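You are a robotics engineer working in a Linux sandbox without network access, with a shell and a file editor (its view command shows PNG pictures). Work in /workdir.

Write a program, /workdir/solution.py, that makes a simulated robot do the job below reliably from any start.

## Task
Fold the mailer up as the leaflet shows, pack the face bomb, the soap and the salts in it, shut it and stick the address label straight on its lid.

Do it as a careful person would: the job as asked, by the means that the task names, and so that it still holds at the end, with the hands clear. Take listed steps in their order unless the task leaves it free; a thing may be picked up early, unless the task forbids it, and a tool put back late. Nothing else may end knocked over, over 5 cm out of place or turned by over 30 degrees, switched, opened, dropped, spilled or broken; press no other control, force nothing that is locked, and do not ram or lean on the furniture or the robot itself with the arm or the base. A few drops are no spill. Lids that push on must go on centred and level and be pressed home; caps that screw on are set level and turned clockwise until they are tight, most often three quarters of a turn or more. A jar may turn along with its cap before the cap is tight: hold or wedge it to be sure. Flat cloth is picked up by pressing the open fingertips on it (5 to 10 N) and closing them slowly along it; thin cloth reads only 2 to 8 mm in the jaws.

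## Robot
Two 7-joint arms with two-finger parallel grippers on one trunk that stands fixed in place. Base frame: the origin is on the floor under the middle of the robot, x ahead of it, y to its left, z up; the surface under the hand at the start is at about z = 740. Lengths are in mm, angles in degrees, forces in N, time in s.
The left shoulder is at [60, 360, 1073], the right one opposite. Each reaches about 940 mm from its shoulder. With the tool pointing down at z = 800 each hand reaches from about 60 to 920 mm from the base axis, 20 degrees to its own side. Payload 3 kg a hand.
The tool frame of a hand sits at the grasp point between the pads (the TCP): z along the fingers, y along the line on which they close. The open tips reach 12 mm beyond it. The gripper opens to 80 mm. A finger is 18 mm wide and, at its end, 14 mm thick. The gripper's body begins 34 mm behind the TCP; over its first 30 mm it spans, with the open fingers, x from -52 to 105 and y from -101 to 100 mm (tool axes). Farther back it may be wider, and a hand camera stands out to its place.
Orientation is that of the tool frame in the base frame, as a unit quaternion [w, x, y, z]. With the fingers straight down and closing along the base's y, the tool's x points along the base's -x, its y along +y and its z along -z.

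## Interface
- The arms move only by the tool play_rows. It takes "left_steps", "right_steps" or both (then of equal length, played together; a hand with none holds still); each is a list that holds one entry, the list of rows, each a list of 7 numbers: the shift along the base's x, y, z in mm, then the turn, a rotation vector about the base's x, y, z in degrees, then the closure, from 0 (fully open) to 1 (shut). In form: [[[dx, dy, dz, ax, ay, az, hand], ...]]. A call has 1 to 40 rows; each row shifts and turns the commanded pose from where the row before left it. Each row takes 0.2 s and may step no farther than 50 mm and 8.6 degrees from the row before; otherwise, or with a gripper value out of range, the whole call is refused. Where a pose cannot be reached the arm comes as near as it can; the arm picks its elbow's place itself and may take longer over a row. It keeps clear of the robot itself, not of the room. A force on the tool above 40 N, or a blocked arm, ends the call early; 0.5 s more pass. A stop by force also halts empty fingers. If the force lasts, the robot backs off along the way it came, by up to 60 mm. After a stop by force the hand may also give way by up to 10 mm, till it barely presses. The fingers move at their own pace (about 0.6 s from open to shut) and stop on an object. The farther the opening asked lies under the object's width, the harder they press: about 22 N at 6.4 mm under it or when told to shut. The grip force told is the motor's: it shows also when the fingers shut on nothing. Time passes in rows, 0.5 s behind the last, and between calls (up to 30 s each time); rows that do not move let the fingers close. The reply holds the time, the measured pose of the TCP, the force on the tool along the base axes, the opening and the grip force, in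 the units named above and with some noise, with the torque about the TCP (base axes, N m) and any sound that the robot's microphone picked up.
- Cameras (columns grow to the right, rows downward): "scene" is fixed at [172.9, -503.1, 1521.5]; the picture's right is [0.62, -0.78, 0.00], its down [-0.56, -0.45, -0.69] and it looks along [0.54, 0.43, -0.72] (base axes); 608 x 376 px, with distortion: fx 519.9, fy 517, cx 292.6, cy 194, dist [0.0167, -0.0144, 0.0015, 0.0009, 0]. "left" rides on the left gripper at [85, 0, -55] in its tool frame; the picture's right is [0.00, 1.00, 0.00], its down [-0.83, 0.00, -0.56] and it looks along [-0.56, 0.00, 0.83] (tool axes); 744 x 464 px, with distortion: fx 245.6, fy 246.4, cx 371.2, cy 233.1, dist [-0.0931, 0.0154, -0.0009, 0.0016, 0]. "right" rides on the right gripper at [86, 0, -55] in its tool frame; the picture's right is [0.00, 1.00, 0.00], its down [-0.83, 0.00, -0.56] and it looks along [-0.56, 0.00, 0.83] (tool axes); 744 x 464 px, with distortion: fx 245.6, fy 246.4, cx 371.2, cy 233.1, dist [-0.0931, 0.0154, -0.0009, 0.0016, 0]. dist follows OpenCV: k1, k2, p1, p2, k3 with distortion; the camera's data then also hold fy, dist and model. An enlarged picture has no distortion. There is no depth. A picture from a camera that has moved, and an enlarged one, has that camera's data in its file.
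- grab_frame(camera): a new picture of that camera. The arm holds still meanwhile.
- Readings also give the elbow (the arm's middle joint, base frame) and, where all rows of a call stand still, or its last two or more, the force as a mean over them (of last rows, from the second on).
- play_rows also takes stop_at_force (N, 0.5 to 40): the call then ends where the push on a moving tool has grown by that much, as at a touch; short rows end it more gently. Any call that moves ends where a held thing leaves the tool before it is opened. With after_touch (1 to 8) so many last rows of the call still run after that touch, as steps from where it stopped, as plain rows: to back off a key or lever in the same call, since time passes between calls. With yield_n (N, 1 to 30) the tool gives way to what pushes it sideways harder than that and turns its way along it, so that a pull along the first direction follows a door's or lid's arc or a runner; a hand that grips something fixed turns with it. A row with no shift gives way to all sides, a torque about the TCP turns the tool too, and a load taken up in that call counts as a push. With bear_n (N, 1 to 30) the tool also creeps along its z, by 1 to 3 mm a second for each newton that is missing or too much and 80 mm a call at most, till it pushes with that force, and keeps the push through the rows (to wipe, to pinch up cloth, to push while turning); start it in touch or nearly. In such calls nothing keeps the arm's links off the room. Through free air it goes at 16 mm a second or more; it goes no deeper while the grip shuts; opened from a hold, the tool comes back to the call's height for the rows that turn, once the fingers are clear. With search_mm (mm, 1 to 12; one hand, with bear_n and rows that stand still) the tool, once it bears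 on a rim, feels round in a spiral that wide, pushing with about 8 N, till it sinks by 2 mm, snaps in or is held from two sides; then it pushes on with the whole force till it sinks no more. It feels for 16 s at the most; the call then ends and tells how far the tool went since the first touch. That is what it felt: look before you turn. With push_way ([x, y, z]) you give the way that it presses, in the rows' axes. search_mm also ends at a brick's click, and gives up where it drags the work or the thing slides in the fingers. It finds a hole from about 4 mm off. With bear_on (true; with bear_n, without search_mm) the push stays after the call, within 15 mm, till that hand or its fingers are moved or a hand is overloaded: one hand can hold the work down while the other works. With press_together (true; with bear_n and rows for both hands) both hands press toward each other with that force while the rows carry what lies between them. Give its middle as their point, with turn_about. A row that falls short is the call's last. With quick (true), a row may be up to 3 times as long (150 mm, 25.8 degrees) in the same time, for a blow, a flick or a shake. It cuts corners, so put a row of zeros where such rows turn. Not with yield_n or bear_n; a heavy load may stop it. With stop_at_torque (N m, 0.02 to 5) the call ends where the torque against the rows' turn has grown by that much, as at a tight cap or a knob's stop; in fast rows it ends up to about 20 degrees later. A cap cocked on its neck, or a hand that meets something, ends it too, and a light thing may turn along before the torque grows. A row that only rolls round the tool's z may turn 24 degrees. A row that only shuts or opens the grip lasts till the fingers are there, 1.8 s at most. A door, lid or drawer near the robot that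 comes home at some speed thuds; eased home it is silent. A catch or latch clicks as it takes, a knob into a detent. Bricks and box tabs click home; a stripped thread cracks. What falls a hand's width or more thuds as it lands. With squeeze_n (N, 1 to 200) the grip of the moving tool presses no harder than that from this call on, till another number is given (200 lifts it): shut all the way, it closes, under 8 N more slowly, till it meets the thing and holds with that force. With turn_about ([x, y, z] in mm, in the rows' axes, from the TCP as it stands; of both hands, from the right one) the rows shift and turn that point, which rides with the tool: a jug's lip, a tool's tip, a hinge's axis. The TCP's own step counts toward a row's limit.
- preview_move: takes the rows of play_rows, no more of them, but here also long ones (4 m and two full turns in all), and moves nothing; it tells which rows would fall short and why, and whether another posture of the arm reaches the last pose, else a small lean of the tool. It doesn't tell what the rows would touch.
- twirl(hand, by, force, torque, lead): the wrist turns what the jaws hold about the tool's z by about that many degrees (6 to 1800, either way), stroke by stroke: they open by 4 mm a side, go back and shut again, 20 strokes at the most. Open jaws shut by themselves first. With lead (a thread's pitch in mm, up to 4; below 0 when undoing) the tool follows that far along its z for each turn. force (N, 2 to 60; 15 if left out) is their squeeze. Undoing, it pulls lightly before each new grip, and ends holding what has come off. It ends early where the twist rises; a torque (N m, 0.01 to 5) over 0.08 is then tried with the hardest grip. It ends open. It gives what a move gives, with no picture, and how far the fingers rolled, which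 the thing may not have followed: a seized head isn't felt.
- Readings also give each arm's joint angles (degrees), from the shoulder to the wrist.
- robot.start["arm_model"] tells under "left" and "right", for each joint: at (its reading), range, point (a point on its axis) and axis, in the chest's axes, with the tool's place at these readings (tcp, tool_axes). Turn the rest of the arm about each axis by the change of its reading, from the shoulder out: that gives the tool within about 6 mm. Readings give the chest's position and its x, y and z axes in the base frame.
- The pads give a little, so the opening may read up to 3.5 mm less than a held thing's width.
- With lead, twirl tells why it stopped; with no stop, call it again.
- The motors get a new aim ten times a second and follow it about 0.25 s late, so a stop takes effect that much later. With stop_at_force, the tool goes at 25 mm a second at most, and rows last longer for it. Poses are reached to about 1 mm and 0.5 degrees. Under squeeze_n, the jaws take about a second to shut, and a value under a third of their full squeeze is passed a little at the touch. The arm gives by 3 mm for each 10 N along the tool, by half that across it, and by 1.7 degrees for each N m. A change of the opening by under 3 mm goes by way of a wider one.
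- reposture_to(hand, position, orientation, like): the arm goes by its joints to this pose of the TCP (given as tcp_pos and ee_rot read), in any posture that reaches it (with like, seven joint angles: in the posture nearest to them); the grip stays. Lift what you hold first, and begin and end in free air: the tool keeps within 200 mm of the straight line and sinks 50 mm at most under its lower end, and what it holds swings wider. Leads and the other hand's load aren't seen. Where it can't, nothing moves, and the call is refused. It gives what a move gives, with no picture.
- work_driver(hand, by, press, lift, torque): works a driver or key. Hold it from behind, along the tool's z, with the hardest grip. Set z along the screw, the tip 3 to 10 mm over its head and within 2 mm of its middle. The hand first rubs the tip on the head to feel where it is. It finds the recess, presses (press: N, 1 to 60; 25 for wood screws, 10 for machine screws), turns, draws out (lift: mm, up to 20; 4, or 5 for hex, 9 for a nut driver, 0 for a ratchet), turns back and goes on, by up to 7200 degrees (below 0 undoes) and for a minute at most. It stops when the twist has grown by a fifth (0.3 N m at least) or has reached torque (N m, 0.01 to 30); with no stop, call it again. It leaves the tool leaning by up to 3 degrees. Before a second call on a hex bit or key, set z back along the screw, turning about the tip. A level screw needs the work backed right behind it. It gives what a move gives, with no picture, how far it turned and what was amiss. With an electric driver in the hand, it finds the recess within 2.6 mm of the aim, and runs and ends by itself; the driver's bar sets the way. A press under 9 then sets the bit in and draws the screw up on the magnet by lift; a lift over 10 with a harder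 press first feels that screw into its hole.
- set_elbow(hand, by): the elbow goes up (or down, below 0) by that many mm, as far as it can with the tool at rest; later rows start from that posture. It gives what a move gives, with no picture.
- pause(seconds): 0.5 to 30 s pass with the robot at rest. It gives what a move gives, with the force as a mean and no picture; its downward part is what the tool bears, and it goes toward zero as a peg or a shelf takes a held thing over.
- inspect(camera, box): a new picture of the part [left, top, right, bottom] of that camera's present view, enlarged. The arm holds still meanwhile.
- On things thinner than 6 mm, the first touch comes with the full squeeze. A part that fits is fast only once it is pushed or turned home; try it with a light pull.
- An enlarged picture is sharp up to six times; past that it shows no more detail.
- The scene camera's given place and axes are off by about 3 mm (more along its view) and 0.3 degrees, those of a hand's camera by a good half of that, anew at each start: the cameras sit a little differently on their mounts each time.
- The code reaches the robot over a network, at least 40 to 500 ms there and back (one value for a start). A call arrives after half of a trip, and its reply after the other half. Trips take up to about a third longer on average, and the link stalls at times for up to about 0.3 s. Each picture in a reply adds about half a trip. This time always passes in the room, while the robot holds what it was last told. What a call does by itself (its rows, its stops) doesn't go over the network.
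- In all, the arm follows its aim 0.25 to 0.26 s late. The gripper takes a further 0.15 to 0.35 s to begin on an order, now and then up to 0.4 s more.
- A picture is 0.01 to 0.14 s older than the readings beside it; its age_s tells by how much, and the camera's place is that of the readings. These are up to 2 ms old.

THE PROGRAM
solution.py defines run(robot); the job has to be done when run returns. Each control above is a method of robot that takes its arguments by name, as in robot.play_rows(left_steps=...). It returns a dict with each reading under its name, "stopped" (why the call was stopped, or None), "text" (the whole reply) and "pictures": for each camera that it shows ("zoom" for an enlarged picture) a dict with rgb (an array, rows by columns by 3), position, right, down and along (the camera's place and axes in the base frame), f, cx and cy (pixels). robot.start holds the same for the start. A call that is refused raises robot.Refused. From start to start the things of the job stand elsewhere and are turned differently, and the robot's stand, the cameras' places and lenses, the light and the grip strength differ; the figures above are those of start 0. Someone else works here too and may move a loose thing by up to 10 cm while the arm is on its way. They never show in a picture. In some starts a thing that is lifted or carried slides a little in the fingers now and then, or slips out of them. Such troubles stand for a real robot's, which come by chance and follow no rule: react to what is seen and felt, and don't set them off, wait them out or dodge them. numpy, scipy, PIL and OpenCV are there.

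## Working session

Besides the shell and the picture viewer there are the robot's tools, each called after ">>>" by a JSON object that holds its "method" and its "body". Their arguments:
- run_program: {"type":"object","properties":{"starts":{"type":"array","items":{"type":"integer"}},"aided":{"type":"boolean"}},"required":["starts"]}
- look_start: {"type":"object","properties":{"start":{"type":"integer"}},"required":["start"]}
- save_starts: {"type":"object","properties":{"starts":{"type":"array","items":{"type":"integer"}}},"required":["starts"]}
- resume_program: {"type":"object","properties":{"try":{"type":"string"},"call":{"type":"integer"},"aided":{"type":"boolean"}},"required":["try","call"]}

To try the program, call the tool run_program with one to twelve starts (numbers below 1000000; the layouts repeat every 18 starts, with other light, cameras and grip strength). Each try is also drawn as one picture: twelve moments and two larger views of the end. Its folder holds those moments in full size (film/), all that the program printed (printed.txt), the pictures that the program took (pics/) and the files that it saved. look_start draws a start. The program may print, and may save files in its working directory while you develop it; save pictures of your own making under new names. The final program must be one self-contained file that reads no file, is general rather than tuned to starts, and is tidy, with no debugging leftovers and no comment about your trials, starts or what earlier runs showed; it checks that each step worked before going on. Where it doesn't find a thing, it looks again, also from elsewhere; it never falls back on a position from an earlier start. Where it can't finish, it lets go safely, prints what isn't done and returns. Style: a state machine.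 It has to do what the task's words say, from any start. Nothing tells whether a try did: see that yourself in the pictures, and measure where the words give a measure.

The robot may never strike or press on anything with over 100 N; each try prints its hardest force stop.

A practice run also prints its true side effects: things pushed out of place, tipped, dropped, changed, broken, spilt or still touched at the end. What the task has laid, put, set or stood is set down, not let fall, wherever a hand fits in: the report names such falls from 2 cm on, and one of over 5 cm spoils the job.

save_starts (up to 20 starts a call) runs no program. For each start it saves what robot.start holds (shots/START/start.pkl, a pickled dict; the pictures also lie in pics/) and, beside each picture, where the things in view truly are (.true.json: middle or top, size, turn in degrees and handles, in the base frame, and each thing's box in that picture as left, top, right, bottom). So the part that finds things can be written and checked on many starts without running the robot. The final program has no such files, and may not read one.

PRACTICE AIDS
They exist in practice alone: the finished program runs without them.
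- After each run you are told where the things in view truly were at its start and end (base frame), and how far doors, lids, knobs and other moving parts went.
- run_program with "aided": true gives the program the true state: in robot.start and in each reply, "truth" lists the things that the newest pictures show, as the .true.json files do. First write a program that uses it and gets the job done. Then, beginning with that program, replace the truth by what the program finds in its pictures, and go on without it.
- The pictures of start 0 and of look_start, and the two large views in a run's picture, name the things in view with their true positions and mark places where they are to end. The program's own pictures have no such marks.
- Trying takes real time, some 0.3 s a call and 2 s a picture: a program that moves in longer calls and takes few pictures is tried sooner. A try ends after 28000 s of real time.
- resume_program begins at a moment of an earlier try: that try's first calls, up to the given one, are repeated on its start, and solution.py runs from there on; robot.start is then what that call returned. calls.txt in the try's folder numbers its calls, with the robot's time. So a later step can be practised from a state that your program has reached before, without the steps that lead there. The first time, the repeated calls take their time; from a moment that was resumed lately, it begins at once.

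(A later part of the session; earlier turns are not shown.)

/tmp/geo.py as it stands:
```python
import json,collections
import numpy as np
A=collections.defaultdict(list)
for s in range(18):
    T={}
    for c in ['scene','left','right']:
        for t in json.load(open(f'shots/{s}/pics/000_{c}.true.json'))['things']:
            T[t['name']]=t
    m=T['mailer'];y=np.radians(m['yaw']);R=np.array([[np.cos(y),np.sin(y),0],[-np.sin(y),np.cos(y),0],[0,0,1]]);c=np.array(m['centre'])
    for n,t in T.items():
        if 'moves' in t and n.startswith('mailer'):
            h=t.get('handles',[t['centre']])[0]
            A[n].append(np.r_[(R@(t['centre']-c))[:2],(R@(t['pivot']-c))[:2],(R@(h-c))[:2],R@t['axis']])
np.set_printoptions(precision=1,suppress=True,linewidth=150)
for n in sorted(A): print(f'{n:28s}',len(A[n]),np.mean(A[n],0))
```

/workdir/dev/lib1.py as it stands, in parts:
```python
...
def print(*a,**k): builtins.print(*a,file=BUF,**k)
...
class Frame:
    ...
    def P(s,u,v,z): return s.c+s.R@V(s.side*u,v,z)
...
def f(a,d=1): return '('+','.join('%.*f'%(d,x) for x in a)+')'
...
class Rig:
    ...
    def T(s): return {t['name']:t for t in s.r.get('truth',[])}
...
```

```bash
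cd /workdir; ls; ls dev runs; cat dev/lib1.py
```

```text
dev
last
mont.py
pics
runs
shots
solution.py
start0
dev:
e1.py
e2.py
e3.py
e4.py
e5.py
e6.py
f1.py
geo.py
lib0.py
lib1.py
m.py
mk
ortho.py

runs:
002_start1
003_start1
004_start0
005_start0
006_start2
007_start2
008_start2
009_start12
010_start12
011_start12
012_start12
013_start0
014_start12
015_start12
016_start12
017_start12
018_start2
019_start2
020_start2
021_start6
022_start6
023_start6
024_start17
025_start17
026_start17
027_start17
import numpy as np, json, pickle, cv2, io, builtins
from collections import namedtuple
from PIL import Image
from scipy.spatial.transform import Rotation as Rot
np.set_printoptions(precision=1,suppress=True,linewidth=170)
L,R='left','right'; HANDS=(L,R); TABLE=740.
BUF=io.StringIO()
def print(*a,**k): builtins.print(*a,file=BUF,**k)
def V(*a): return np.array(a,float)
def sin(a): return np.sin(np.radians(a))
def cos(a): return np.cos(np.radians(a))
def rot(ax,deg):
    a={'x':(1,0,0),'y':(0,1,0),'z':(0,0,1)}[ax] if isinstance(ax,str) else ax
    a=np.array(a,float); return Rot.from_rotvec(a/np.linalg.norm(a)*np.radians(deg)).as_matrix()
def q2R(q): return Rot.from_quat([q[1],q[2],q[3],q[0]]).as_matrix()
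def R2q(R):
    q=Rot.from_matrix(R).as_quat(); return [float(q[3]),float(q[0]),float(q[1]),float(q[2])]
class Pose(namedtuple('Pose','p R w')):
    def by(s,*d): return Pose(s.p+np.ravel(d),s.R,s.w)
    def up(s,z): return s.by(0,0,z)
    def grip(s,w): return Pose(s.p,s.R,w)
TIP=(0,0,12.2); TOE=(8.7,0,12.2); HEEL=(-8.7,0,12.2)
class Frame:
    def __init__(s,x,y,yaw,z=TABLE,side=1):
        s.c=V(x,y,z); s.yaw=yaw; s.R=rot('z',yaw); s.side=side
    def mirror(s,side): return Frame(*s.c[:2],s.yaw,s.c[2],side)
    def P(s,u,v,z): return s.c+s.R@V(s.side*u,v,z)
    def __call__(s,u,v,z,head=-90,pitch=0,roll=0,w=0,at=TIP):
        if s.side<0: head,roll,at=180-head,-roll,V(1,-1,1)*at
        R=s.R@rot('z',head)@rot('y',pitch)@rot('x',-roll)@np.diag([1.,-1,-1])
        return Pose(s.P(u,v,z)-R@V(*at),R,w)
    def loc(s,p): return s.R.T@(np.array(p)-s.c)
class Abort(Exception): pass
RESUME=None
def f(a,d=1): return '('+','.join('%.*f'%(d,x) for x in a)+')'
SHORT={'front wall':'F','back wall':'B','lid':'lid','tuck flap':'flap'}
for k,n in(('left','L'),('right','R')):
    for a,b in(('front ear','fe'),('back ear','be'),('lid wing','wg'),('outer wall','o'),('wall top','t'),('inner wall','i')): SHORT[k+' '+a]=b+n
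class Rig:
    M=Frame(0,0,0,0)
    strict=True
    def __init__(s,robot):
        s.robot=robot; s.r=robot.start; s.log=[]; s.S={}; s.n=0; s.state={}
        if RESUME:
            s.n=RESUME['n']; s.aim={h:Pose(np.array(c[0]),np.array(c[1]),c[2]) for h,c in RESUME['cmd'].items()}; s.state=RESUME['state']; s.M=Frame(*s.state['M'])
        else: s.aim={h:s.at(h) for h in HANDS}
    def at(s,h): return Pose(V(*s.r[h+'_tcp_pos']),q2R(s.r[h+'_ee_rot']),s.r[h+'_width'])
    def F(s,h): return V(*s.r.get(h+'_mean force',s.r[h+'_force']))
    def stamp(s):
        if s.log: s.log[-1].update(n=s.n,cmd={h:[c[0].tolist(),c[1].tolist(),float(c[2])] for h,c in s.aim.items()},state=dict(s.state,M=[float(s.M.c[0]),float(s.M.c[1]),float(s.M.yaw)]))
    def sync(s,h): s.aim[h]=s.at(h).grip(s.aim[h].w); s.stamp()
    def take(s,r):
        s.n+=1
        if 'left_tcp_pos' in r: s.r=r
        elif 'truth' in r: s.r['truth']=r['truth']
        s.log.append({k:v for k,v in r.items() if k!='pictures'}); s.stamp()
        if r.get('stopped'): print('   STOP',s.n,r['stopped'][:100])
        for l in r['text'].split('\n'):
            k=l.split(':')[0]
            if not any(k.endswith(e) for e in ('clock','tcp_pos','ee_rot','_force','_torque','_width','joint angles','_elbow','z of','position','axes','pictures','its own','mean force','so far','a turn')) and l!='taken' and not l.startswith('stopped'): print('   >',s.n,l[:200])
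        return r
    def rows(s,h,way,v,w):
        a=s.aim[h]; out=[]
        for b in way:
            if not isinstance(b,Pose): v=b; continue
            rv=np.degrees(Rot.from_matrix(b.R@a.R.T).as_rotvec())
            n=max(1,int(np.ceil(max(np.linalg.norm(b.p-a.p)/(v*.2),np.linalg.norm(rv)/(w*.2)))))
            out+=[[*map(float,(b.p-a.p)/n),*map(float,rv/n),float(np.clip(1-b.w/80,0,1))]]*n; a=b
        s.aim[h]=a; return out
    def go(s,h,*way,**kw): return s.both({h:way},**kw)
    def both(s,ways,v=240,w=42,rest=0,**kw):
        rows={h:s.rows(h,way,v,w) for h,way in ways.items()}
        n=max(map(len,rows.values()))+rest
        for h in rows: rows[h]+=[[0,0,0,0,0,0,rows[h][-1][6]]]*(n-len(rows[h]))
        for i in range(0,n,40):
            r=s.take(s.robot.play_rows(**{h+'_steps':[rows[h][i:i+40]] for h in rows},**kw))
            if r['stopped']:
                for h in HANDS: s.sync(h)
                if 'stop_at_force' not in kw and s.strict: raise Abort()
                return False
            short=[h for h in rows if h+' hand out of reach' in r['text']]
            if short:
                for h in short: s.sync(h)
                if s.strict: raise Abort()
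                return False
        return True
    def press(s,h,pose,force,brace=(0,0,0)):
        s.go(h,pose.up(4),10,pose.up(-5),rest=2)
        for k in (0,1,1,1):
            E=s.F(h)-V(0,0,force)-k*V(*brace)
            if k and np.abs(E).max()<1.5: break
            s.go(h,s.aim[h].by(E/V(4,4,2.5)),v=8,rest=2)
    def pause(s,t): s.take(s.robot.pause(seconds=t))
    def keep(s,p,name):
        if name: s.S[name]=dict(p,read=s.log[-1],last={k:v for k,v in s.r.items() if k!='pictures'}); Image.fromarray(p['rgb']).save(name+'.png')
        return p
    def grab(s,cam,name=None): return s.keep(s.take(s.robot.grab_frame(camera=cam))['pictures'][cam],name)
    def zoom(s,cam,box,name=None): return s.keep(s.take(s.robot.inspect(camera=cam,box=[int(b) for b in box]))['pictures']['zoom'],name)
    def T(s): return {t['name']:t for t in s.r.get('truth',[])}
    def ang(s,n): return s.T().get('mailer '+n,{}).get('now',np.nan)
    def frame(s):
        T=s.T(); m=T['mailer']; s.M=Frame(m['centre'][0],m['centre'][1],m['yaw']); s.stamp(); return s.M
    def show(s,tag='',hs=HANDS):
        T=s.T(); m=T.get('mailer')
        ang=' '.join(SHORT[n[7:]]+'=%.0f'%t['now'] for n,t in sorted(T.items()) if 'now' in t and n.startswith('mailer') and abs(t['now'])>1.5)
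        if isinstance(hs,str): hs=[hs]
        hand=' '.join(h[0].upper()+f(s.M.loc(s.at(h).p+s.at(h).R@TIP),0)+f(s.M.R.T@s.F(h))+('w%.0f/%.0f'%(s.r[h+'_width'],s.r[h+'_finger_force']) if s.r[h+'_width']>.8 else '') for h in hs)
        box=f"M{f(s.M.loc(m['centre']),0)}{m['yaw']-s.M.yaw:.0f}/{m.get('tilt')}" if m else ''
        print(f"[{s.n}] {tag} {hand} {box} {ang}")
def run(robot):
    g=Rig(robot)
    try: main(g)
    except Abort: g.show('ABORT')
    finally:
        pickle.dump({'log':g.log,'S':g.S},open('S.pkl','wb')); open('out.txt','w').write(BUF.getvalue())
```

```bash
cd /workdir; cat dev/f1.py; cat dev/m.py; cat dev/mk; cat last
```

```text
def lift_edge(g,h,E,radius,push,shrink,heel=True,lean=0,roll=1):
    """E: frame with the hinge along its u axis, the free edge at v=radius. roll=+1: wrist rolls to +u."""
    def at(a,inward,dz=0):
        r=radius-inward; z=1.5+(radius-inward*min(1,a/30))*sin(a)-1.5*cos(a)
        ro=min(23,np.degrees(np.arcsin(min(1,z/34)))); bias=np.interp(z,[12,26],[7,0])*roll
        u=-14*roll; v=r*cos(a)+1.5*sin(a)
        if heel: return E(u,v,z+dz+.4,90+bias,-lean,-ro*roll,at=(-8.7,-14*roll,12.2))
        return E(u,v,z+dz+.4,-90+bias,lean,ro*roll,at=(8.7,14*roll,12.2))
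    g.go(h,at(0,-4,50),at(0,-4,6),20,at(0,-4,2.5),4,at(0,-4),at(0,1.5),rest=2)
    pre=1.5
    for _ in range(4):
        F=(E.R.T@g.F(h))[1]
        if F>push-1.5: break
        pre+=(push-F)/3; g.go(h,4,at(0,pre),rest=2)
    g.show('in%.1f'%pre)
    off=E.R@V(0,F/3-pre,0)
    arc=lambda a,dz=0:at(a,np.interp(radius*sin(a),*shrink),dz).by(off)
    g.go(h,*[arc(np.degrees(np.arcsin(z/radius))) for z in(2,4,7,10,13,16,20,23,26)],v=40); g.show('z26')
    return arc
def front_wall(g):
    M=g.frame(); U=32
    hold=M(-10,22,3.3,90,25,w=70,at=TOE)
    g.both({L:[M(-100,0,200,180,w=70),hold.up(100),hold.up(10)],R:[M(80,-150,200)]})
    g.press(L,hold,24,M.R@V(0,4.5,0)); g.grab(R); g.show('hold',L)
    for k in range(2):
        M=g.frame(); E=Frame(*M.P(U,-54,0)[:2],M.yaw+180)
        arc=lift_edge(g,R,E,58,7.5,([0,20,40],[2.5,3.5,1.5]),roll=-1)
        g.go(R,*[arc(a) for a in (32,40,48,55)],v=60); g.show('a55')
        if g.ang('front wall')>30: break
    else: raise Abort()
    def at(a,r,pitch=0,roll=0): return M(U-14,-54-r*cos(a)-1.5*sin(a),1.5+r*sin(a)-1.5*cos(a),-90,pitch,roll,at=(-8.7,14,12.2))
    g.go(R,at(70,58,0,15).up(-4),at(85,58,0,8).up(-8),*[at(a,49,(a-85)*.45) for a in range(95,146,10)],20,at(152,51,27),v=60,rest=2); g.show('over')
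    g.pause(20); g.show('held')
    g.go(R,*[at(a,52,25) for a in (130,110,90,70)],M(U,-110,110),v=80); g.show('free')
    g.go(L,20,hold.up(6),240,hold.up(80))
def side_hold(g,h,side):
    M=g.frame().mirror(side); hold=M(182,0,3.3,head=0,pitch=22,w=66,at=TOE)
    g.go(h,hold.up(100).by(M.R@V(30*side,0,0)),hold.up(10)); g.press(h,hold,27); g.show('hold',h)
def back_lift(g):
    M=g.frame()
    hold=M(0,-15,3.3,pitch=6,w=70,at=TOE)
    g.both({L:[M(-40,0,120,180,w=70),hold.up(100)],R:[M(240,-100,170),M(240,150,170),M(70,240,100,pitch=8)]})
    g.go(L,hold.up(10))
    g.press(L,hold,18,M.R@V(0,-3,0)); g.grab(L); g.show('hold',L)
    for k in range(2):
        M=g.frame(); E=Frame(*M.P(50,54,0)[:2],M.yaw)
        arc=lift_edge(g,R,E,214,4.5,([0,40,80,120,160],[1.5,2,1.5,.7,-.5]),heel=False,lean=8)
        g.go(R,*[arc(a) for a in (10,14,18,22,26,30)],v=80); g.show('a30')
        if g.ang('back wall')>15: break
    else: raise Abort()
    g.go(R,*[arc(a) for a in (38,46,54,62,70)],v=150); g.show('a70')
    g.go(R,*[arc(a) for a in (60,50,40,30)],M(70,265,125,pitch=8),M(120,240,220),v=150); g.show('free')
    g.go(L,20,hold.up(6),240,hold.up(90),M(-180,-20,120,-135,w=66))
def back_over(g):
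    M=g.frame(); U=0
    def at(a,r,pitch=0,drop=0,u=U): return M(u,54+r*cos(a)+1.5*sin(a),1.5+r*sin(a)-1.5*cos(a)-drop,pitch=pitch,at=TOE)
    g.grab('scene'); g.show(); a0=g.ang('back wall')
    g.go(R,at(a0,235,0,-40,50),at(a0,228,0,22,50),60,*[at(a,213,0,14,50-(a-a0)/2) for a in np.linspace(a0,90,8)],v=120); g.grab(R); g.show('a90')
    g.go(R,*[at(a,198,(90-a)) for a in (100,110,122)],v=120); g.show('a120')
    g.go(R,at(120,88,-38),v=80); g.show('slid')
    g.go(R,at(130,88,-35),at(140,88,-30),20,at(146,88,-30),v=50,rest=2); g.grab(R); g.show('over')
    g.pause(20); g.show('held')
    g.go(R,*[at(a,88,-45) for a in (130,110,90,75)],M(U,140,110,pitch=-35),v=80); g.show('free')
    g.grab('scene','s'); g.show()
def main(g):
    front_wall(g); back_lift(g); side_hold(g,L,-1); back_over(g)
#!/usr/bin/env python3
"""mk a.py b.py [@run:call] -> solution.py"""
import sys,pickle,glob,os
os.chdir('/workdir/dev'); out=''
for a in sys.argv[1:]:
    if a[0]=='@':
        run,n=a[1:].split(':'); d=glob.glob(f'/workdir/runs/{int(run):03d}_*')[0]
        e=[e for e in pickle.load(open(d+'/S.pkl','rb'))['log'] if e['n']==int(n)][0]
        out+='RESUME=%r\n'%{k:e[k] for k in('n','cmd','state') if k in e}; print(os.path.basename(d),n,e.get('clock'))
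    else: out+=open(a).read()
open('../solution.py','w').write(out); compile(out,'solution.py','exec')
#!/bin/bash
# last [cols scale names...]: print the newest run's output and build a montage of its pictures
d=$(ls -d /workdir/runs/* | sort -V | tail -1); echo $d; grep -v '^\.\.\.\.' <(cat $d/out.txt $d/printed.txt 2>/dev/null) | cut -c1-260 | tail -${N:-80}
if [ $# -gt 2 ]; then c=$1; s=$2; shift; shift; cd $d; python3 /workdir/mont.py /workdir/pics/m.png $c $s $(for n in "$@"; do ls $n.png; done); fi
```

```bash
cd /workdir; cat dev/geo.py; cat dev/ortho.py
```

```text
"""local geometry: blank panels, hand SDF, clearance, drawing"""
import numpy as np, cv2
from scipy.spatial.transform import Rotation as Rot
def V(*a): return np.array(a,float)
def rot(ax,deg):
    a={'x':(1,0,0),'y':(0,1,0),'z':(0,0,1)}[ax] if isinstance(ax,str) else ax
    a=np.array(a,float); return Rot.from_rotvec(a/np.linalg.norm(a)*np.radians(deg)).as_matrix()
def rect(u0,u1,v0,v1): return [(u0,v0),(u1,v0),(u1,v1),(u0,v1)]
PAN={'base':(None,None,0,rect(-98.2,98.2,-54,54)),
 'front':('base',(0,-1),54,rect(-95,95,-112,-54)),'back':('base',(0,1),54,rect(-95,95,54,112)),
 'lid':('back',(0,1),112,rect(-87,87,112,216.5)),
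 'flap':('lid',(0,1),216.5,[(-82.5,216.5),(82.5,216.5),(82.5,248),(77,262),(62.5,268),(-62.5,268),(-77,262),(-82.5,248)])}
for s,n in((1,'R'),(-1,'L')):
    m=lambda P,t=1:[(s*u,t*v) for u,v in P]
    ear=[(95,57),(141,57),(145,61),(144.5,94),(119,108),(95,110)]
    PAN['fe'+n]=('front',(s,0),95,m(ear,-1)); PAN['be'+n]=('back',(s,0),95,m(ear))
    PAN['wing'+n]=('lid',(s,0),87,m([(87,115),(95,116),(103,119),(111,125),(120,134),(129,147),(136,159),(136,193),(87,210)]))
    PAN['out'+n]=('base',(s,0),98.2,m(rect(98.2,156.2,-55.5,55.5)))
    PAN['top'+n]=('out'+n,(s,0),156.2,m(rect(156.2,163,-51.5,51.5)))
    PAN['in'+n]=('top'+n,(s,0),163,m(rect(163,219,-48.3,48.3)))
def places(A):
    T={}
    for n,(p,d,h,_) in PAN.items():
        if p is None: T[n]=(np.eye(3),V(0,0,1.5)); continue
        R=rot((d[1],-d[0],0),A.get(n,0)); c=V(d[0]*h,d[1]*h,0); Rp,tp=T[p]
        T[n]=(Rp@R,tp+Rp@(c-R@c))
    return T
def _samp(P,st=3):
    P=np.array(P,'f'); g=[(u,v) for u in np.arange(P[:,0].min(),P[:,0].max(),st) for v in np.arange(P[:,1].min(),P[:,1].max(),st) if cv2.pointPolygonTest(P,(float(u),float(v)),False)>0]
    for a,b in zip(P,np.roll(P,-1,0)): g+=list(np.linspace(a,b,int(np.linalg.norm(a-b)/1.5)+2))
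    return np.c_[np.array(g),np.zeros(len(g))]
SAMP={n:_samp(p[3]) for n,p in PAN.items()}
def cloud(A): return {n:SAMP[n]@R.T+t for n,(R,t) in places(A).items()}
from scipy.spatial import ConvexHull
import itertools,functools
def box(x,y,z): return list(itertools.product(x,y,z))
def cyl(r,z): return [(r*np.cos(t),r*np.sin(t),k) for t in np.arange(12)*np.pi/6 for k in z]
@functools.lru_cache(None)
def parts(w):
    P={'body':box((-20,20),(-101,101),(-34,))+box((-24,24),(-101,101),(-45,-90))+box((-31,31),(-40,40),(-64,-105)),
       'bbox':box((-52,-30),(-17,17),(-45,-80)),
       'cam':[(x,y,z) for y in(-13,13) for x,z in((99,-49),(113,-69),(92,-83),(78,-63))],
       'brk':box((30,92),(-12,12),(-66,-84)),'l7':cyl(45,(-105,-160)),'l6':cyl(55,(-160,-270))}
    for s in(1,-1): P['f%+d'%s]=[(x,s*(w/2+y),z) for x in(-8.7,8.7) for y,z in((0,12.2),(14,12.2),(26,-23),(26,-34),(0,-34))]
    return {k:(np.array(p,float),np.unique(ConvexHull(p).equations.round(5),axis=0)) for k,p in P.items()}
def orient(head,pitch=0,roll=0): return rot('z',head)@rot('y',pitch)@rot('x',-roll)@np.diag([1.,-1,-1])
def pose(u,v,z,head,pitch=0,roll=0,w=0,at=(0,0,12.2)):
    R=orient(head,pitch,roll); return V(u,v,z)-R@V(*at),R,w
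def sd(H,pts):
    q=(pts-H[0])@H[1]; return {k:(q@E[:,:3].T+E[:,3]).max(1).min() for k,(_,E) in parts(round(H[2])).items()}
def hpts(H):
    out=[]
    for P,_ in parts(round(H[2])).values():
        i,j=np.triu_indices(len(P),1); out+=[P[i]*t+P[j]*(1-t) for t in np.linspace(0,1,9)]
    return np.vstack(out)@H[1].T+H[0]
def near(H,A,lim=8,other=None):
    out=[]
    for n,c in cloud(A).items(): out+=[(d-1.5,k,n) for k,d in sd(H,c).items() if d-1.5<lim]
    for k,(P,_) in parts(round(H[2])).items():
        z=(P@H[1].T+H[0])[:,2].min()
        if z<lim: out.append((z,k,'table'))
    if other is not None: out+=[(d,k,'OTHER') for k,d in sd(H,hpts(other)).items() if d<lim+10]
    return ' '.join('%s/%s=%.0f'%(k,n,d) for d,k,n in sorted(out))
def draw(A,Hs,views=((0,0),(90,0),(0,90)),sc=.9,size=400):
    ims=[]
    for az,el in views:
        R=rot('x',el-90)@rot('z',-az); im=np.full((size,size,3),255,np.uint8)
        px=lambda P:(((P-V(0,0,80))@R.T)[:,:2]*V(sc,-sc)+size/2).astype(np.int32)
        for n,(Rn,t) in places(A).items(): cv2.polylines(im,[px(np.c_[PAN[n][3],np.zeros(len(PAN[n][3]))]@Rn.T+t)],True,(120,60,230))
        for H,c in zip(Hs,itertools.cycle([(200,0,0),(0,140,0),(0,0,0)])):
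            for P,_ in parts(round(H[2])).values(): cv2.polylines(im,[cv2.convexHull(px(P@H[1].T+H[0]))],True,c)
        ims.append(im)
    return np.hstack(ims)
import pickle,numpy as np,cv2,json,sys
def proj(p,P):
    d=P-np.array(p['position']); x=d@np.array(p['right']);y=d@np.array(p['down']);z=d@np.array(p['along'])
    ok=z>1; z=np.where(ok,z,1); x=x/z;y=y/z; r=x*x+y*y
    if p.get('dist') is not None:
        k1,k2,p1,p2,k3=p['dist']; s=1+k1*r+k2*r*r
        x,y=x*s+2*p1*x*y+p2*(r+2*x*x),y*s+p1*(r+2*y*y)+2*p2*x*y
    ok&=r<5
    return np.where(ok,p['f']*x+p['cx'],-1),np.where(ok,p.get('fy',p['f'])*y+p['cy'],-1)
def truth(i):
    T={}
    for c in('scene','left','right'):
        for t in json.load(open(f'/workdir/shots/{i}/pics/000_{c}.true.json'))['things']: T[t['name']]=t
    return T
if __name__=='__main__':
    tiles=[]
    for i in range(18):
        S=pickle.load(open(f'shots/{i}/start.pkl','rb'))
        X,Y=np.meshgrid(np.arange(1150,150,-4.),np.arange(720,-720,-4.),indexing='ij')
        P=np.stack([X,Y,X*0+740],-1); out=np.zeros(X.shape+(3,),np.uint8)
        for c in('scene','right','left'):
            p=S['pictures'][c]; u,v=proj(p,P); im=cv2.remap(p['rgb'],u.astype('f'),v.astype('f'),1)
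            h,w=p['rgb'].shape[:2]
            m=(u>0)&(u<w-1)&(v>0)&(v<(h-1 if c=='scene' else 250))
            out[m]=im[m]
        for x in(300,400,500): cv2.line(out,(0,(1150-x)//4),(20,(1150-x)//4),(255,255,0))
        cv2.putText(out,str(i),(5,20),0,.7,(255,255,0),2); tiles.append(out)
    tiles+=[tiles[0]*0]*2
    cv2.imwrite('pics/m.png',np.vstack([np.hstack(tiles[i:i+4]) for i in range(0,20,4)])[...,::-1])
```

```bash
cd /workdir; ./last; ls runs/027_start17 runs/026_start17 pics; cat runs/026_start17/out.txt
```

```text
/workdir/runs/027_start17
[7] hold L(-10,15,6)(1.0,3.8,22.6)w70/0 M(-0,1,1)0/0 
[10] in3.8 L(-10,13,6)(1.1,4.3,22.7)w70/0 R(31,-122,0)(-0.7,-6.8,1.0) M(0,-1,1)0/0 
[11] z26 L(-10,14,6)(1.6,4.8,21.7)w70/0 R(31,-116,19)(0.9,-9.8,-1.7) M(0,0,1)1/0 F=22
[12] a55 L(-10,14,6)(0.9,5.9,21.4)w70/0 R(31,-99,43)(-0.6,-9.7,5.1) M(0,0,1)1/0 F=52
   > 13 right hand out of reach, approached as far as the arm can: row 3 (row 3: the arm would meet the other arm; short by 4.0 mm and 2.0 degrees)
[13] ABORT L(-10,14,6)(2.1,5.8,21.6)w70/0 R(32,-82,49)(0.1,-3.9,0.8) M(0,0,1)1/0 F=71
pics:
m.png
ortho.png
scenes0.png
scenes1.png

runs/026_start17:
S.pkl
calls.txt
film
film.png
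out.txt
pics
printed.txt
s.png
solution.py

runs/027_start17:
S.pkl
calls.txt
film
film.png
out.txt
pics
printed.txt
solution.py
[7] hold L(-16,-17,7)(2.1,5.1,19.2)w70/0 M(0,0,1)0/0 
[9] in3.5 L(-16,-18,7)(2.0,5.2,19.0)w70/0 R(31,-121,0)(-1.1,-6.7,1.4) M(0,0,1)0/0 
[10] z13 L(-16,-17,7)(2.5,6.0,19.6)w70/0 R(30,-119,7)(-1.3,-7.2,-2.1) M(-0,1,1)1/0 F=10
[11] z26 L(-17,-17,7)(-0.3,5.8,18.2)w70/0 R(33,-114,20)(2.2,-10.4,-0.9) M(-1,3,1)2/0 F=21
[12] top L(-17,-17,7)(0.0,6.4,19.5)w70/0 R(33,-105,35)(3.7,-9.5,1.0) M(-1,3,1)2/0 F=39
[13] free L(-17,-17,7)(-0.2,6.0,18.0)w70/0 R(80,-130,119)(0.0,-0.2,-0.2) M(-1,3,1)2/0 F=15
[20] hold L(1,39,4)(-1.5,-3.5,21.1)w70/0 M(1,0,1)0/0 F=15
[21] in2.0 L(-0,39,4)(-1.4,-3.9,20.8)w70/0 R(48,278,2)(0.4,4.5,-0.1) M(0,0,1)0/0 F=15
[22] z13 L(0,39,4)(-1.8,-3.6,20.5)w70/0 R(48,278,11)(-0.8,3.7,0.9) M(0,0,1)0/0 B=2 F=15 lid=2
[23] z26 L(0,39,4)(-1.4,-4.0,20.4)w70/0 R(52,275,24)(1.2,8.5,0.4) M(0,0,1)-1/0 B=3 F=15 lid=5
[24] top L(1,39,4)(-1.2,-4.2,20.9)w70/0 R(51,167,183)(0.3,1.4,0.6) M(0,0,1)-1/0 B=36 F=15 lid=31 flap=6
```

View /workdir/start0/pics/000_scene.png

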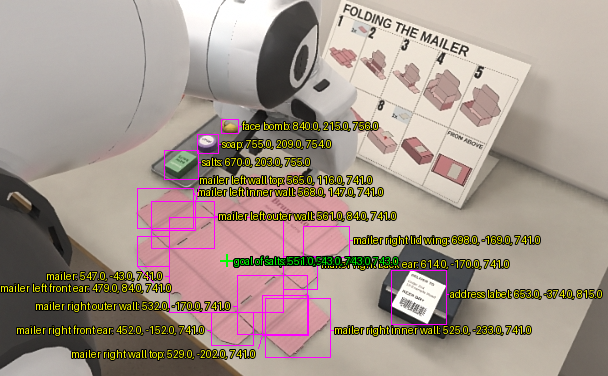

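View /workdir/start0/pics/000_right.png

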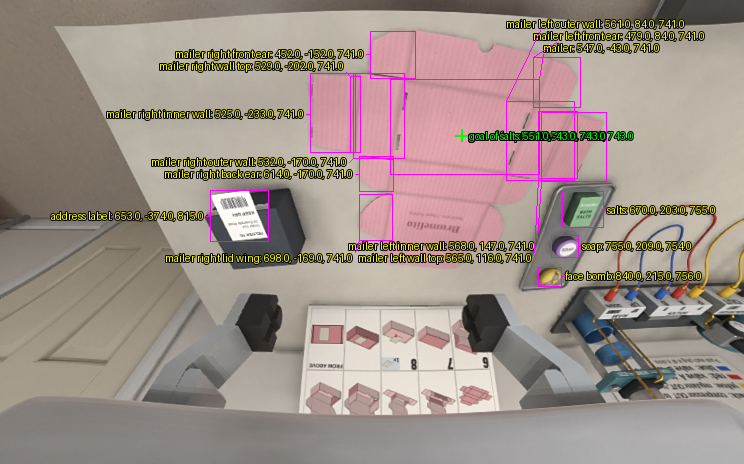

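```bash
cd /workdir; cat > dev/arm.py <<'E'
import pickle,numpy as np,glob
from scipy.spatial.transform import Rotation as Rot
S=pickle.load(open('/workdir/shots/17/start.pkl','rb')); AM=S['arm_model']
if __name__=='__main__':
    import pprint; pprint.pprint(AM['right'],width=200)
E
python3 dev/arm.py; python3 - <<'E'
import pickle,glob
for d in sorted(glob.glob('/workdir/runs/*')):
    try: log=pickle.load(open(d+'/S.pkl','rb'))['log']
    except Exception as e: continue
    for e in log:
        if isinstance(e,dict) and 'meet' in e.get('text',''):
            print(d,e.get('n'),[l for l in e['text'].split('\n') if 'meet' in l][0][:200])
E
```

```text
{'at': [12.59, -1.95, 8.2, 134.24, 0.38, 47.7, 20.53],
 'axis': [[0.0, 0.0, 1.0], [-0.2179, 0.976, 0.0], [-0.0332, -0.0074, 0.9994], [-0.3549, 0.9349, -0.0049], [0.6925, 0.2594, -0.6731], [-0.3507, 0.9365, 0.0], [-0.0001, -0.0001, -1.0]],
 'point': [[60.0, -360.0, 0.0], [60.0, -360.0, 0.0], [49.5, -362.3, 315.8], [126.6, -333.1, 318.6], [444.3, -213.5, 121.1], [444.3, -213.5, 121.1], [526.7, -182.6, 14.1]],
 'range': [[-164.0, 164.0], [-99.0, 99.0], [-164.0, 164.0], [6.0, 174.0], [-164.0, 164.0], [-33.0, 179.0], [-209.0, 119.0]],
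 'slides': [False, False, False, False, False, False, False],
 'tcp': [526.7, -182.6, -85.9],
 'tool_axes': [[-1.0, 0.0, 0.0001], [0.0, 1.0, -0.0001], [-0.0001, -0.0001, -1.0]]}
/workdir/runs/009_start12 None left hand out of reach, approached as far as the arm can: row 13 (row 13: the arm would meet the other arm; short by 4.0 mm and 0.0 degrees)
/workdir/runs/009_start12 None left hand out of reach, approached as far as the arm can: row 15 (row 15: the arm would meet the other arm; short by 8.0 mm and 0.0 degrees)
/workdir/runs/027_start17 13 right hand out of reach, approached as far as the arm can: row 3 (row 3: the arm would meet the other arm; short by 4.0 mm and 2.0 degrees)
```

View /workdir/runs/027_start17/film.png

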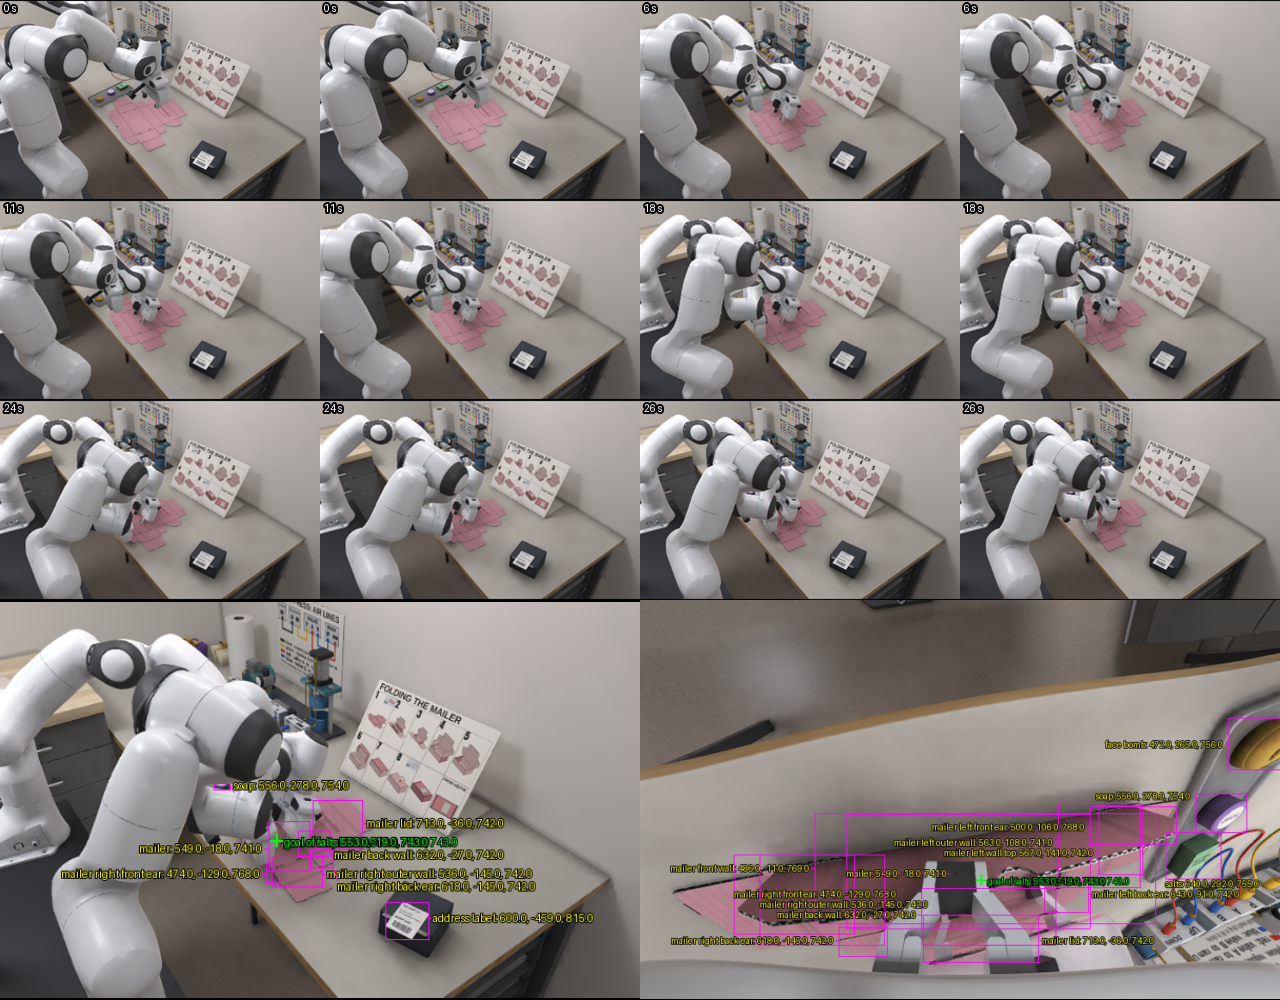

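```bash
cd /workdir; cat > dev/arm.py <<'E'
import pickle,numpy as np,glob
from scipy.spatial.transform import Rotation as Rot
S=pickle.load(open('/workdir/shots/17/start.pkl','rb')); AM=S['arm_model']
def fk(h,q):
    m=AM[h]; P=np.array(m['point']+[m['tcp']],float); A=np.array(m['axis'],float); T=np.array(m['tool_axes'],float)
    for i in range(7):
        R=Rot.from_rotvec(A[i]/np.linalg.norm(A[i])*np.radians(q[i]-m['at'][i])).as_matrix()
        P[i+1:]=(P[i+1:]-P[i])@R.T+P[i]; A[i+1:]=A[i+1:]@R.T; T=T@R.T
    return P+[0,0,1073],A,T
def segs(P):
    z=(P[7]-P[6])/100
    return {'upper':(P[1],P[3]),'fore':(P[3],P[4]),'l6':(P[4],P[6]-107*z),'l7':(P[6]-107*z,P[6]),'hand':(P[6],P[6]+50*z)}
def dist(a,b):
    t=np.linspace(0,1,40)[:,None]; A=a[0]+t*(a[1]-a[0]); B=b[0]+t*(b[1]-b[0]); D=np.linalg.norm(A[:,None]-B[None],axis=2); i,j=np.unravel_index(D.argmin(),D.shape); return D.min(),i/39,j/39
if __name__=='__main__':
  for d in sorted(glob.glob('/workdir/runs/*')):
    try: log=pickle.load(open(d+'/S.pkl','rb'))['log']
    except Exception as e: continue
    best=None
    for e in log:
        if not isinstance(e,dict) or 'left_joint angles' not in e: continue
        a=segs(fk('left',e['left_joint angles'])[0]); b=segs(fk('right',e['right_joint angles'])[0])
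        D=sorted((dist(a[i],b[j]),i,j) for i in a for j in b if 'hand' not in (i,j))
        s=' '.join('%s/%s=%.0f(%.1f,%.1f)'%(i,j,*x) for x,i,j in D[:4])
        if 'meet' in e['text']: print(d[-12:],'MEET',s)
        elif best is None or D[0][0][0]<best[0]: best=(D[0][0][0],s)
    if best and best[0]<220: print(d[-12:],'ok',best[1])
E
python3 dev/arm.py
```

```text
s/006_start2 ok l7/l7=194(1.0,1.0) l6/l7=234(1.0,1.0) fore/l7=252(1.0,1.0) l7/l6=253(0.4,1.0)
s/007_start2 ok l7/l7=180(1.0,1.0) l7/l6=209(0.5,1.0) l6/l7=215(0.9,0.2) l6/l6=216(0.9,1.0)
/009_start12 MEET l7/l7=140(1.0,1.0) l7/l6=166(0.5,0.4) l7/fore=169(0.5,1.0) l6/l6=176(1.0,0.4)
/009_start12 MEET l7/l7=140(1.0,1.0) l7/l6=166(0.5,0.4) l7/fore=170(0.5,1.0) l6/l6=176(1.0,0.4)
/009_start12 ok l7/l7=144(1.0,1.0) l7/l6=170(0.5,0.4) l7/fore=174(0.5,1.0) l6/l6=180(1.0,0.4)
/010_start12 ok l7/l7=204(1.0,1.0) l7/l6=226(0.3,0.0) l7/fore=226(0.3,1.0) l6/l6=228(1.0,0.0)
/011_start12 ok l7/l7=158(1.0,1.0) l7/l6=199(0.3,0.1) l7/fore=199(0.3,1.0) l6/l6=202(1.0,0.0)
/012_start12 ok l7/l7=151(1.0,1.0) l7/l6=185(0.6,0.1) l7/fore=185(0.6,1.0) l6/l6=194(1.0,0.0)
/014_start12 ok l7/l7=142(1.0,1.0) l7/l6=194(0.4,0.1) l7/fore=194(0.4,1.0) l6/l7=198(1.0,0.9)
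/015_start12 ok l7/l7=146(1.0,1.0) l6/l7=178(1.0,0.6) l7/l6=188(0.1,0.7) l6/l6=189(1.0,0.7)
/016_start12 ok l7/l7=149(1.0,1.0) l6/l7=181(1.0,0.6) l7/l6=192(0.1,0.7) l6/l6=192(1.0,0.7)
/017_start12 ok l7/l7=133(1.0,1.0) l7/l6=167(0.5,0.7) l6/l6=176(1.0,0.7) l6/l7=176(1.0,0.2)
s/019_start2 ok l7/l7=174(1.0,1.0) l6/l7=201(1.0,0.6) l7/l6=210(0.1,1.0) l6/l6=210(1.0,1.0)
s/021_start6 ok l7/l7=201(1.0,1.0) fore/l7=237(0.9,0.0) fore/l6=237(0.9,1.0) l7/l6=238(1.0,1.0)
s/022_start6 ok l7/l7=191(1.0,1.0) fore/l7=220(0.9,0.3) fore/l6=221(0.8,1.0) l6/l7=223(0.0,0.5)
s/023_start6 ok l7/fore=185(0.0,0.3) l6/fore=185(1.0,0.3) fore/fore=205(1.0,0.4) l7/upper=213(0.0,1.0)
/025_start17 ok fore/l7=156(0.9,0.0) fore/l6=156(0.9,1.0) l6/l7=165(0.0,0.0) l6/l6=165(0.0,1.0)
/026_start17 ok fore/l7=157(0.9,0.0) fore/l6=157(0.9,1.0) l6/l7=165(0.0,0.0) l6/l6=165(0.0,1.0)
/027_start17 MEET l7/l7=165(1.0,1.0) l6/l7=176(0.0,0.5) fore/l7=176(1.0,0.5) fore/l6=184(0.9,1.0)
/027_start17 ok fore/l7=173(0.9,0.0) fore/l6=173(0.9,1.0) l6/l7=181(0.0,0.0) l6/l6=181(0.0,1.0)
```

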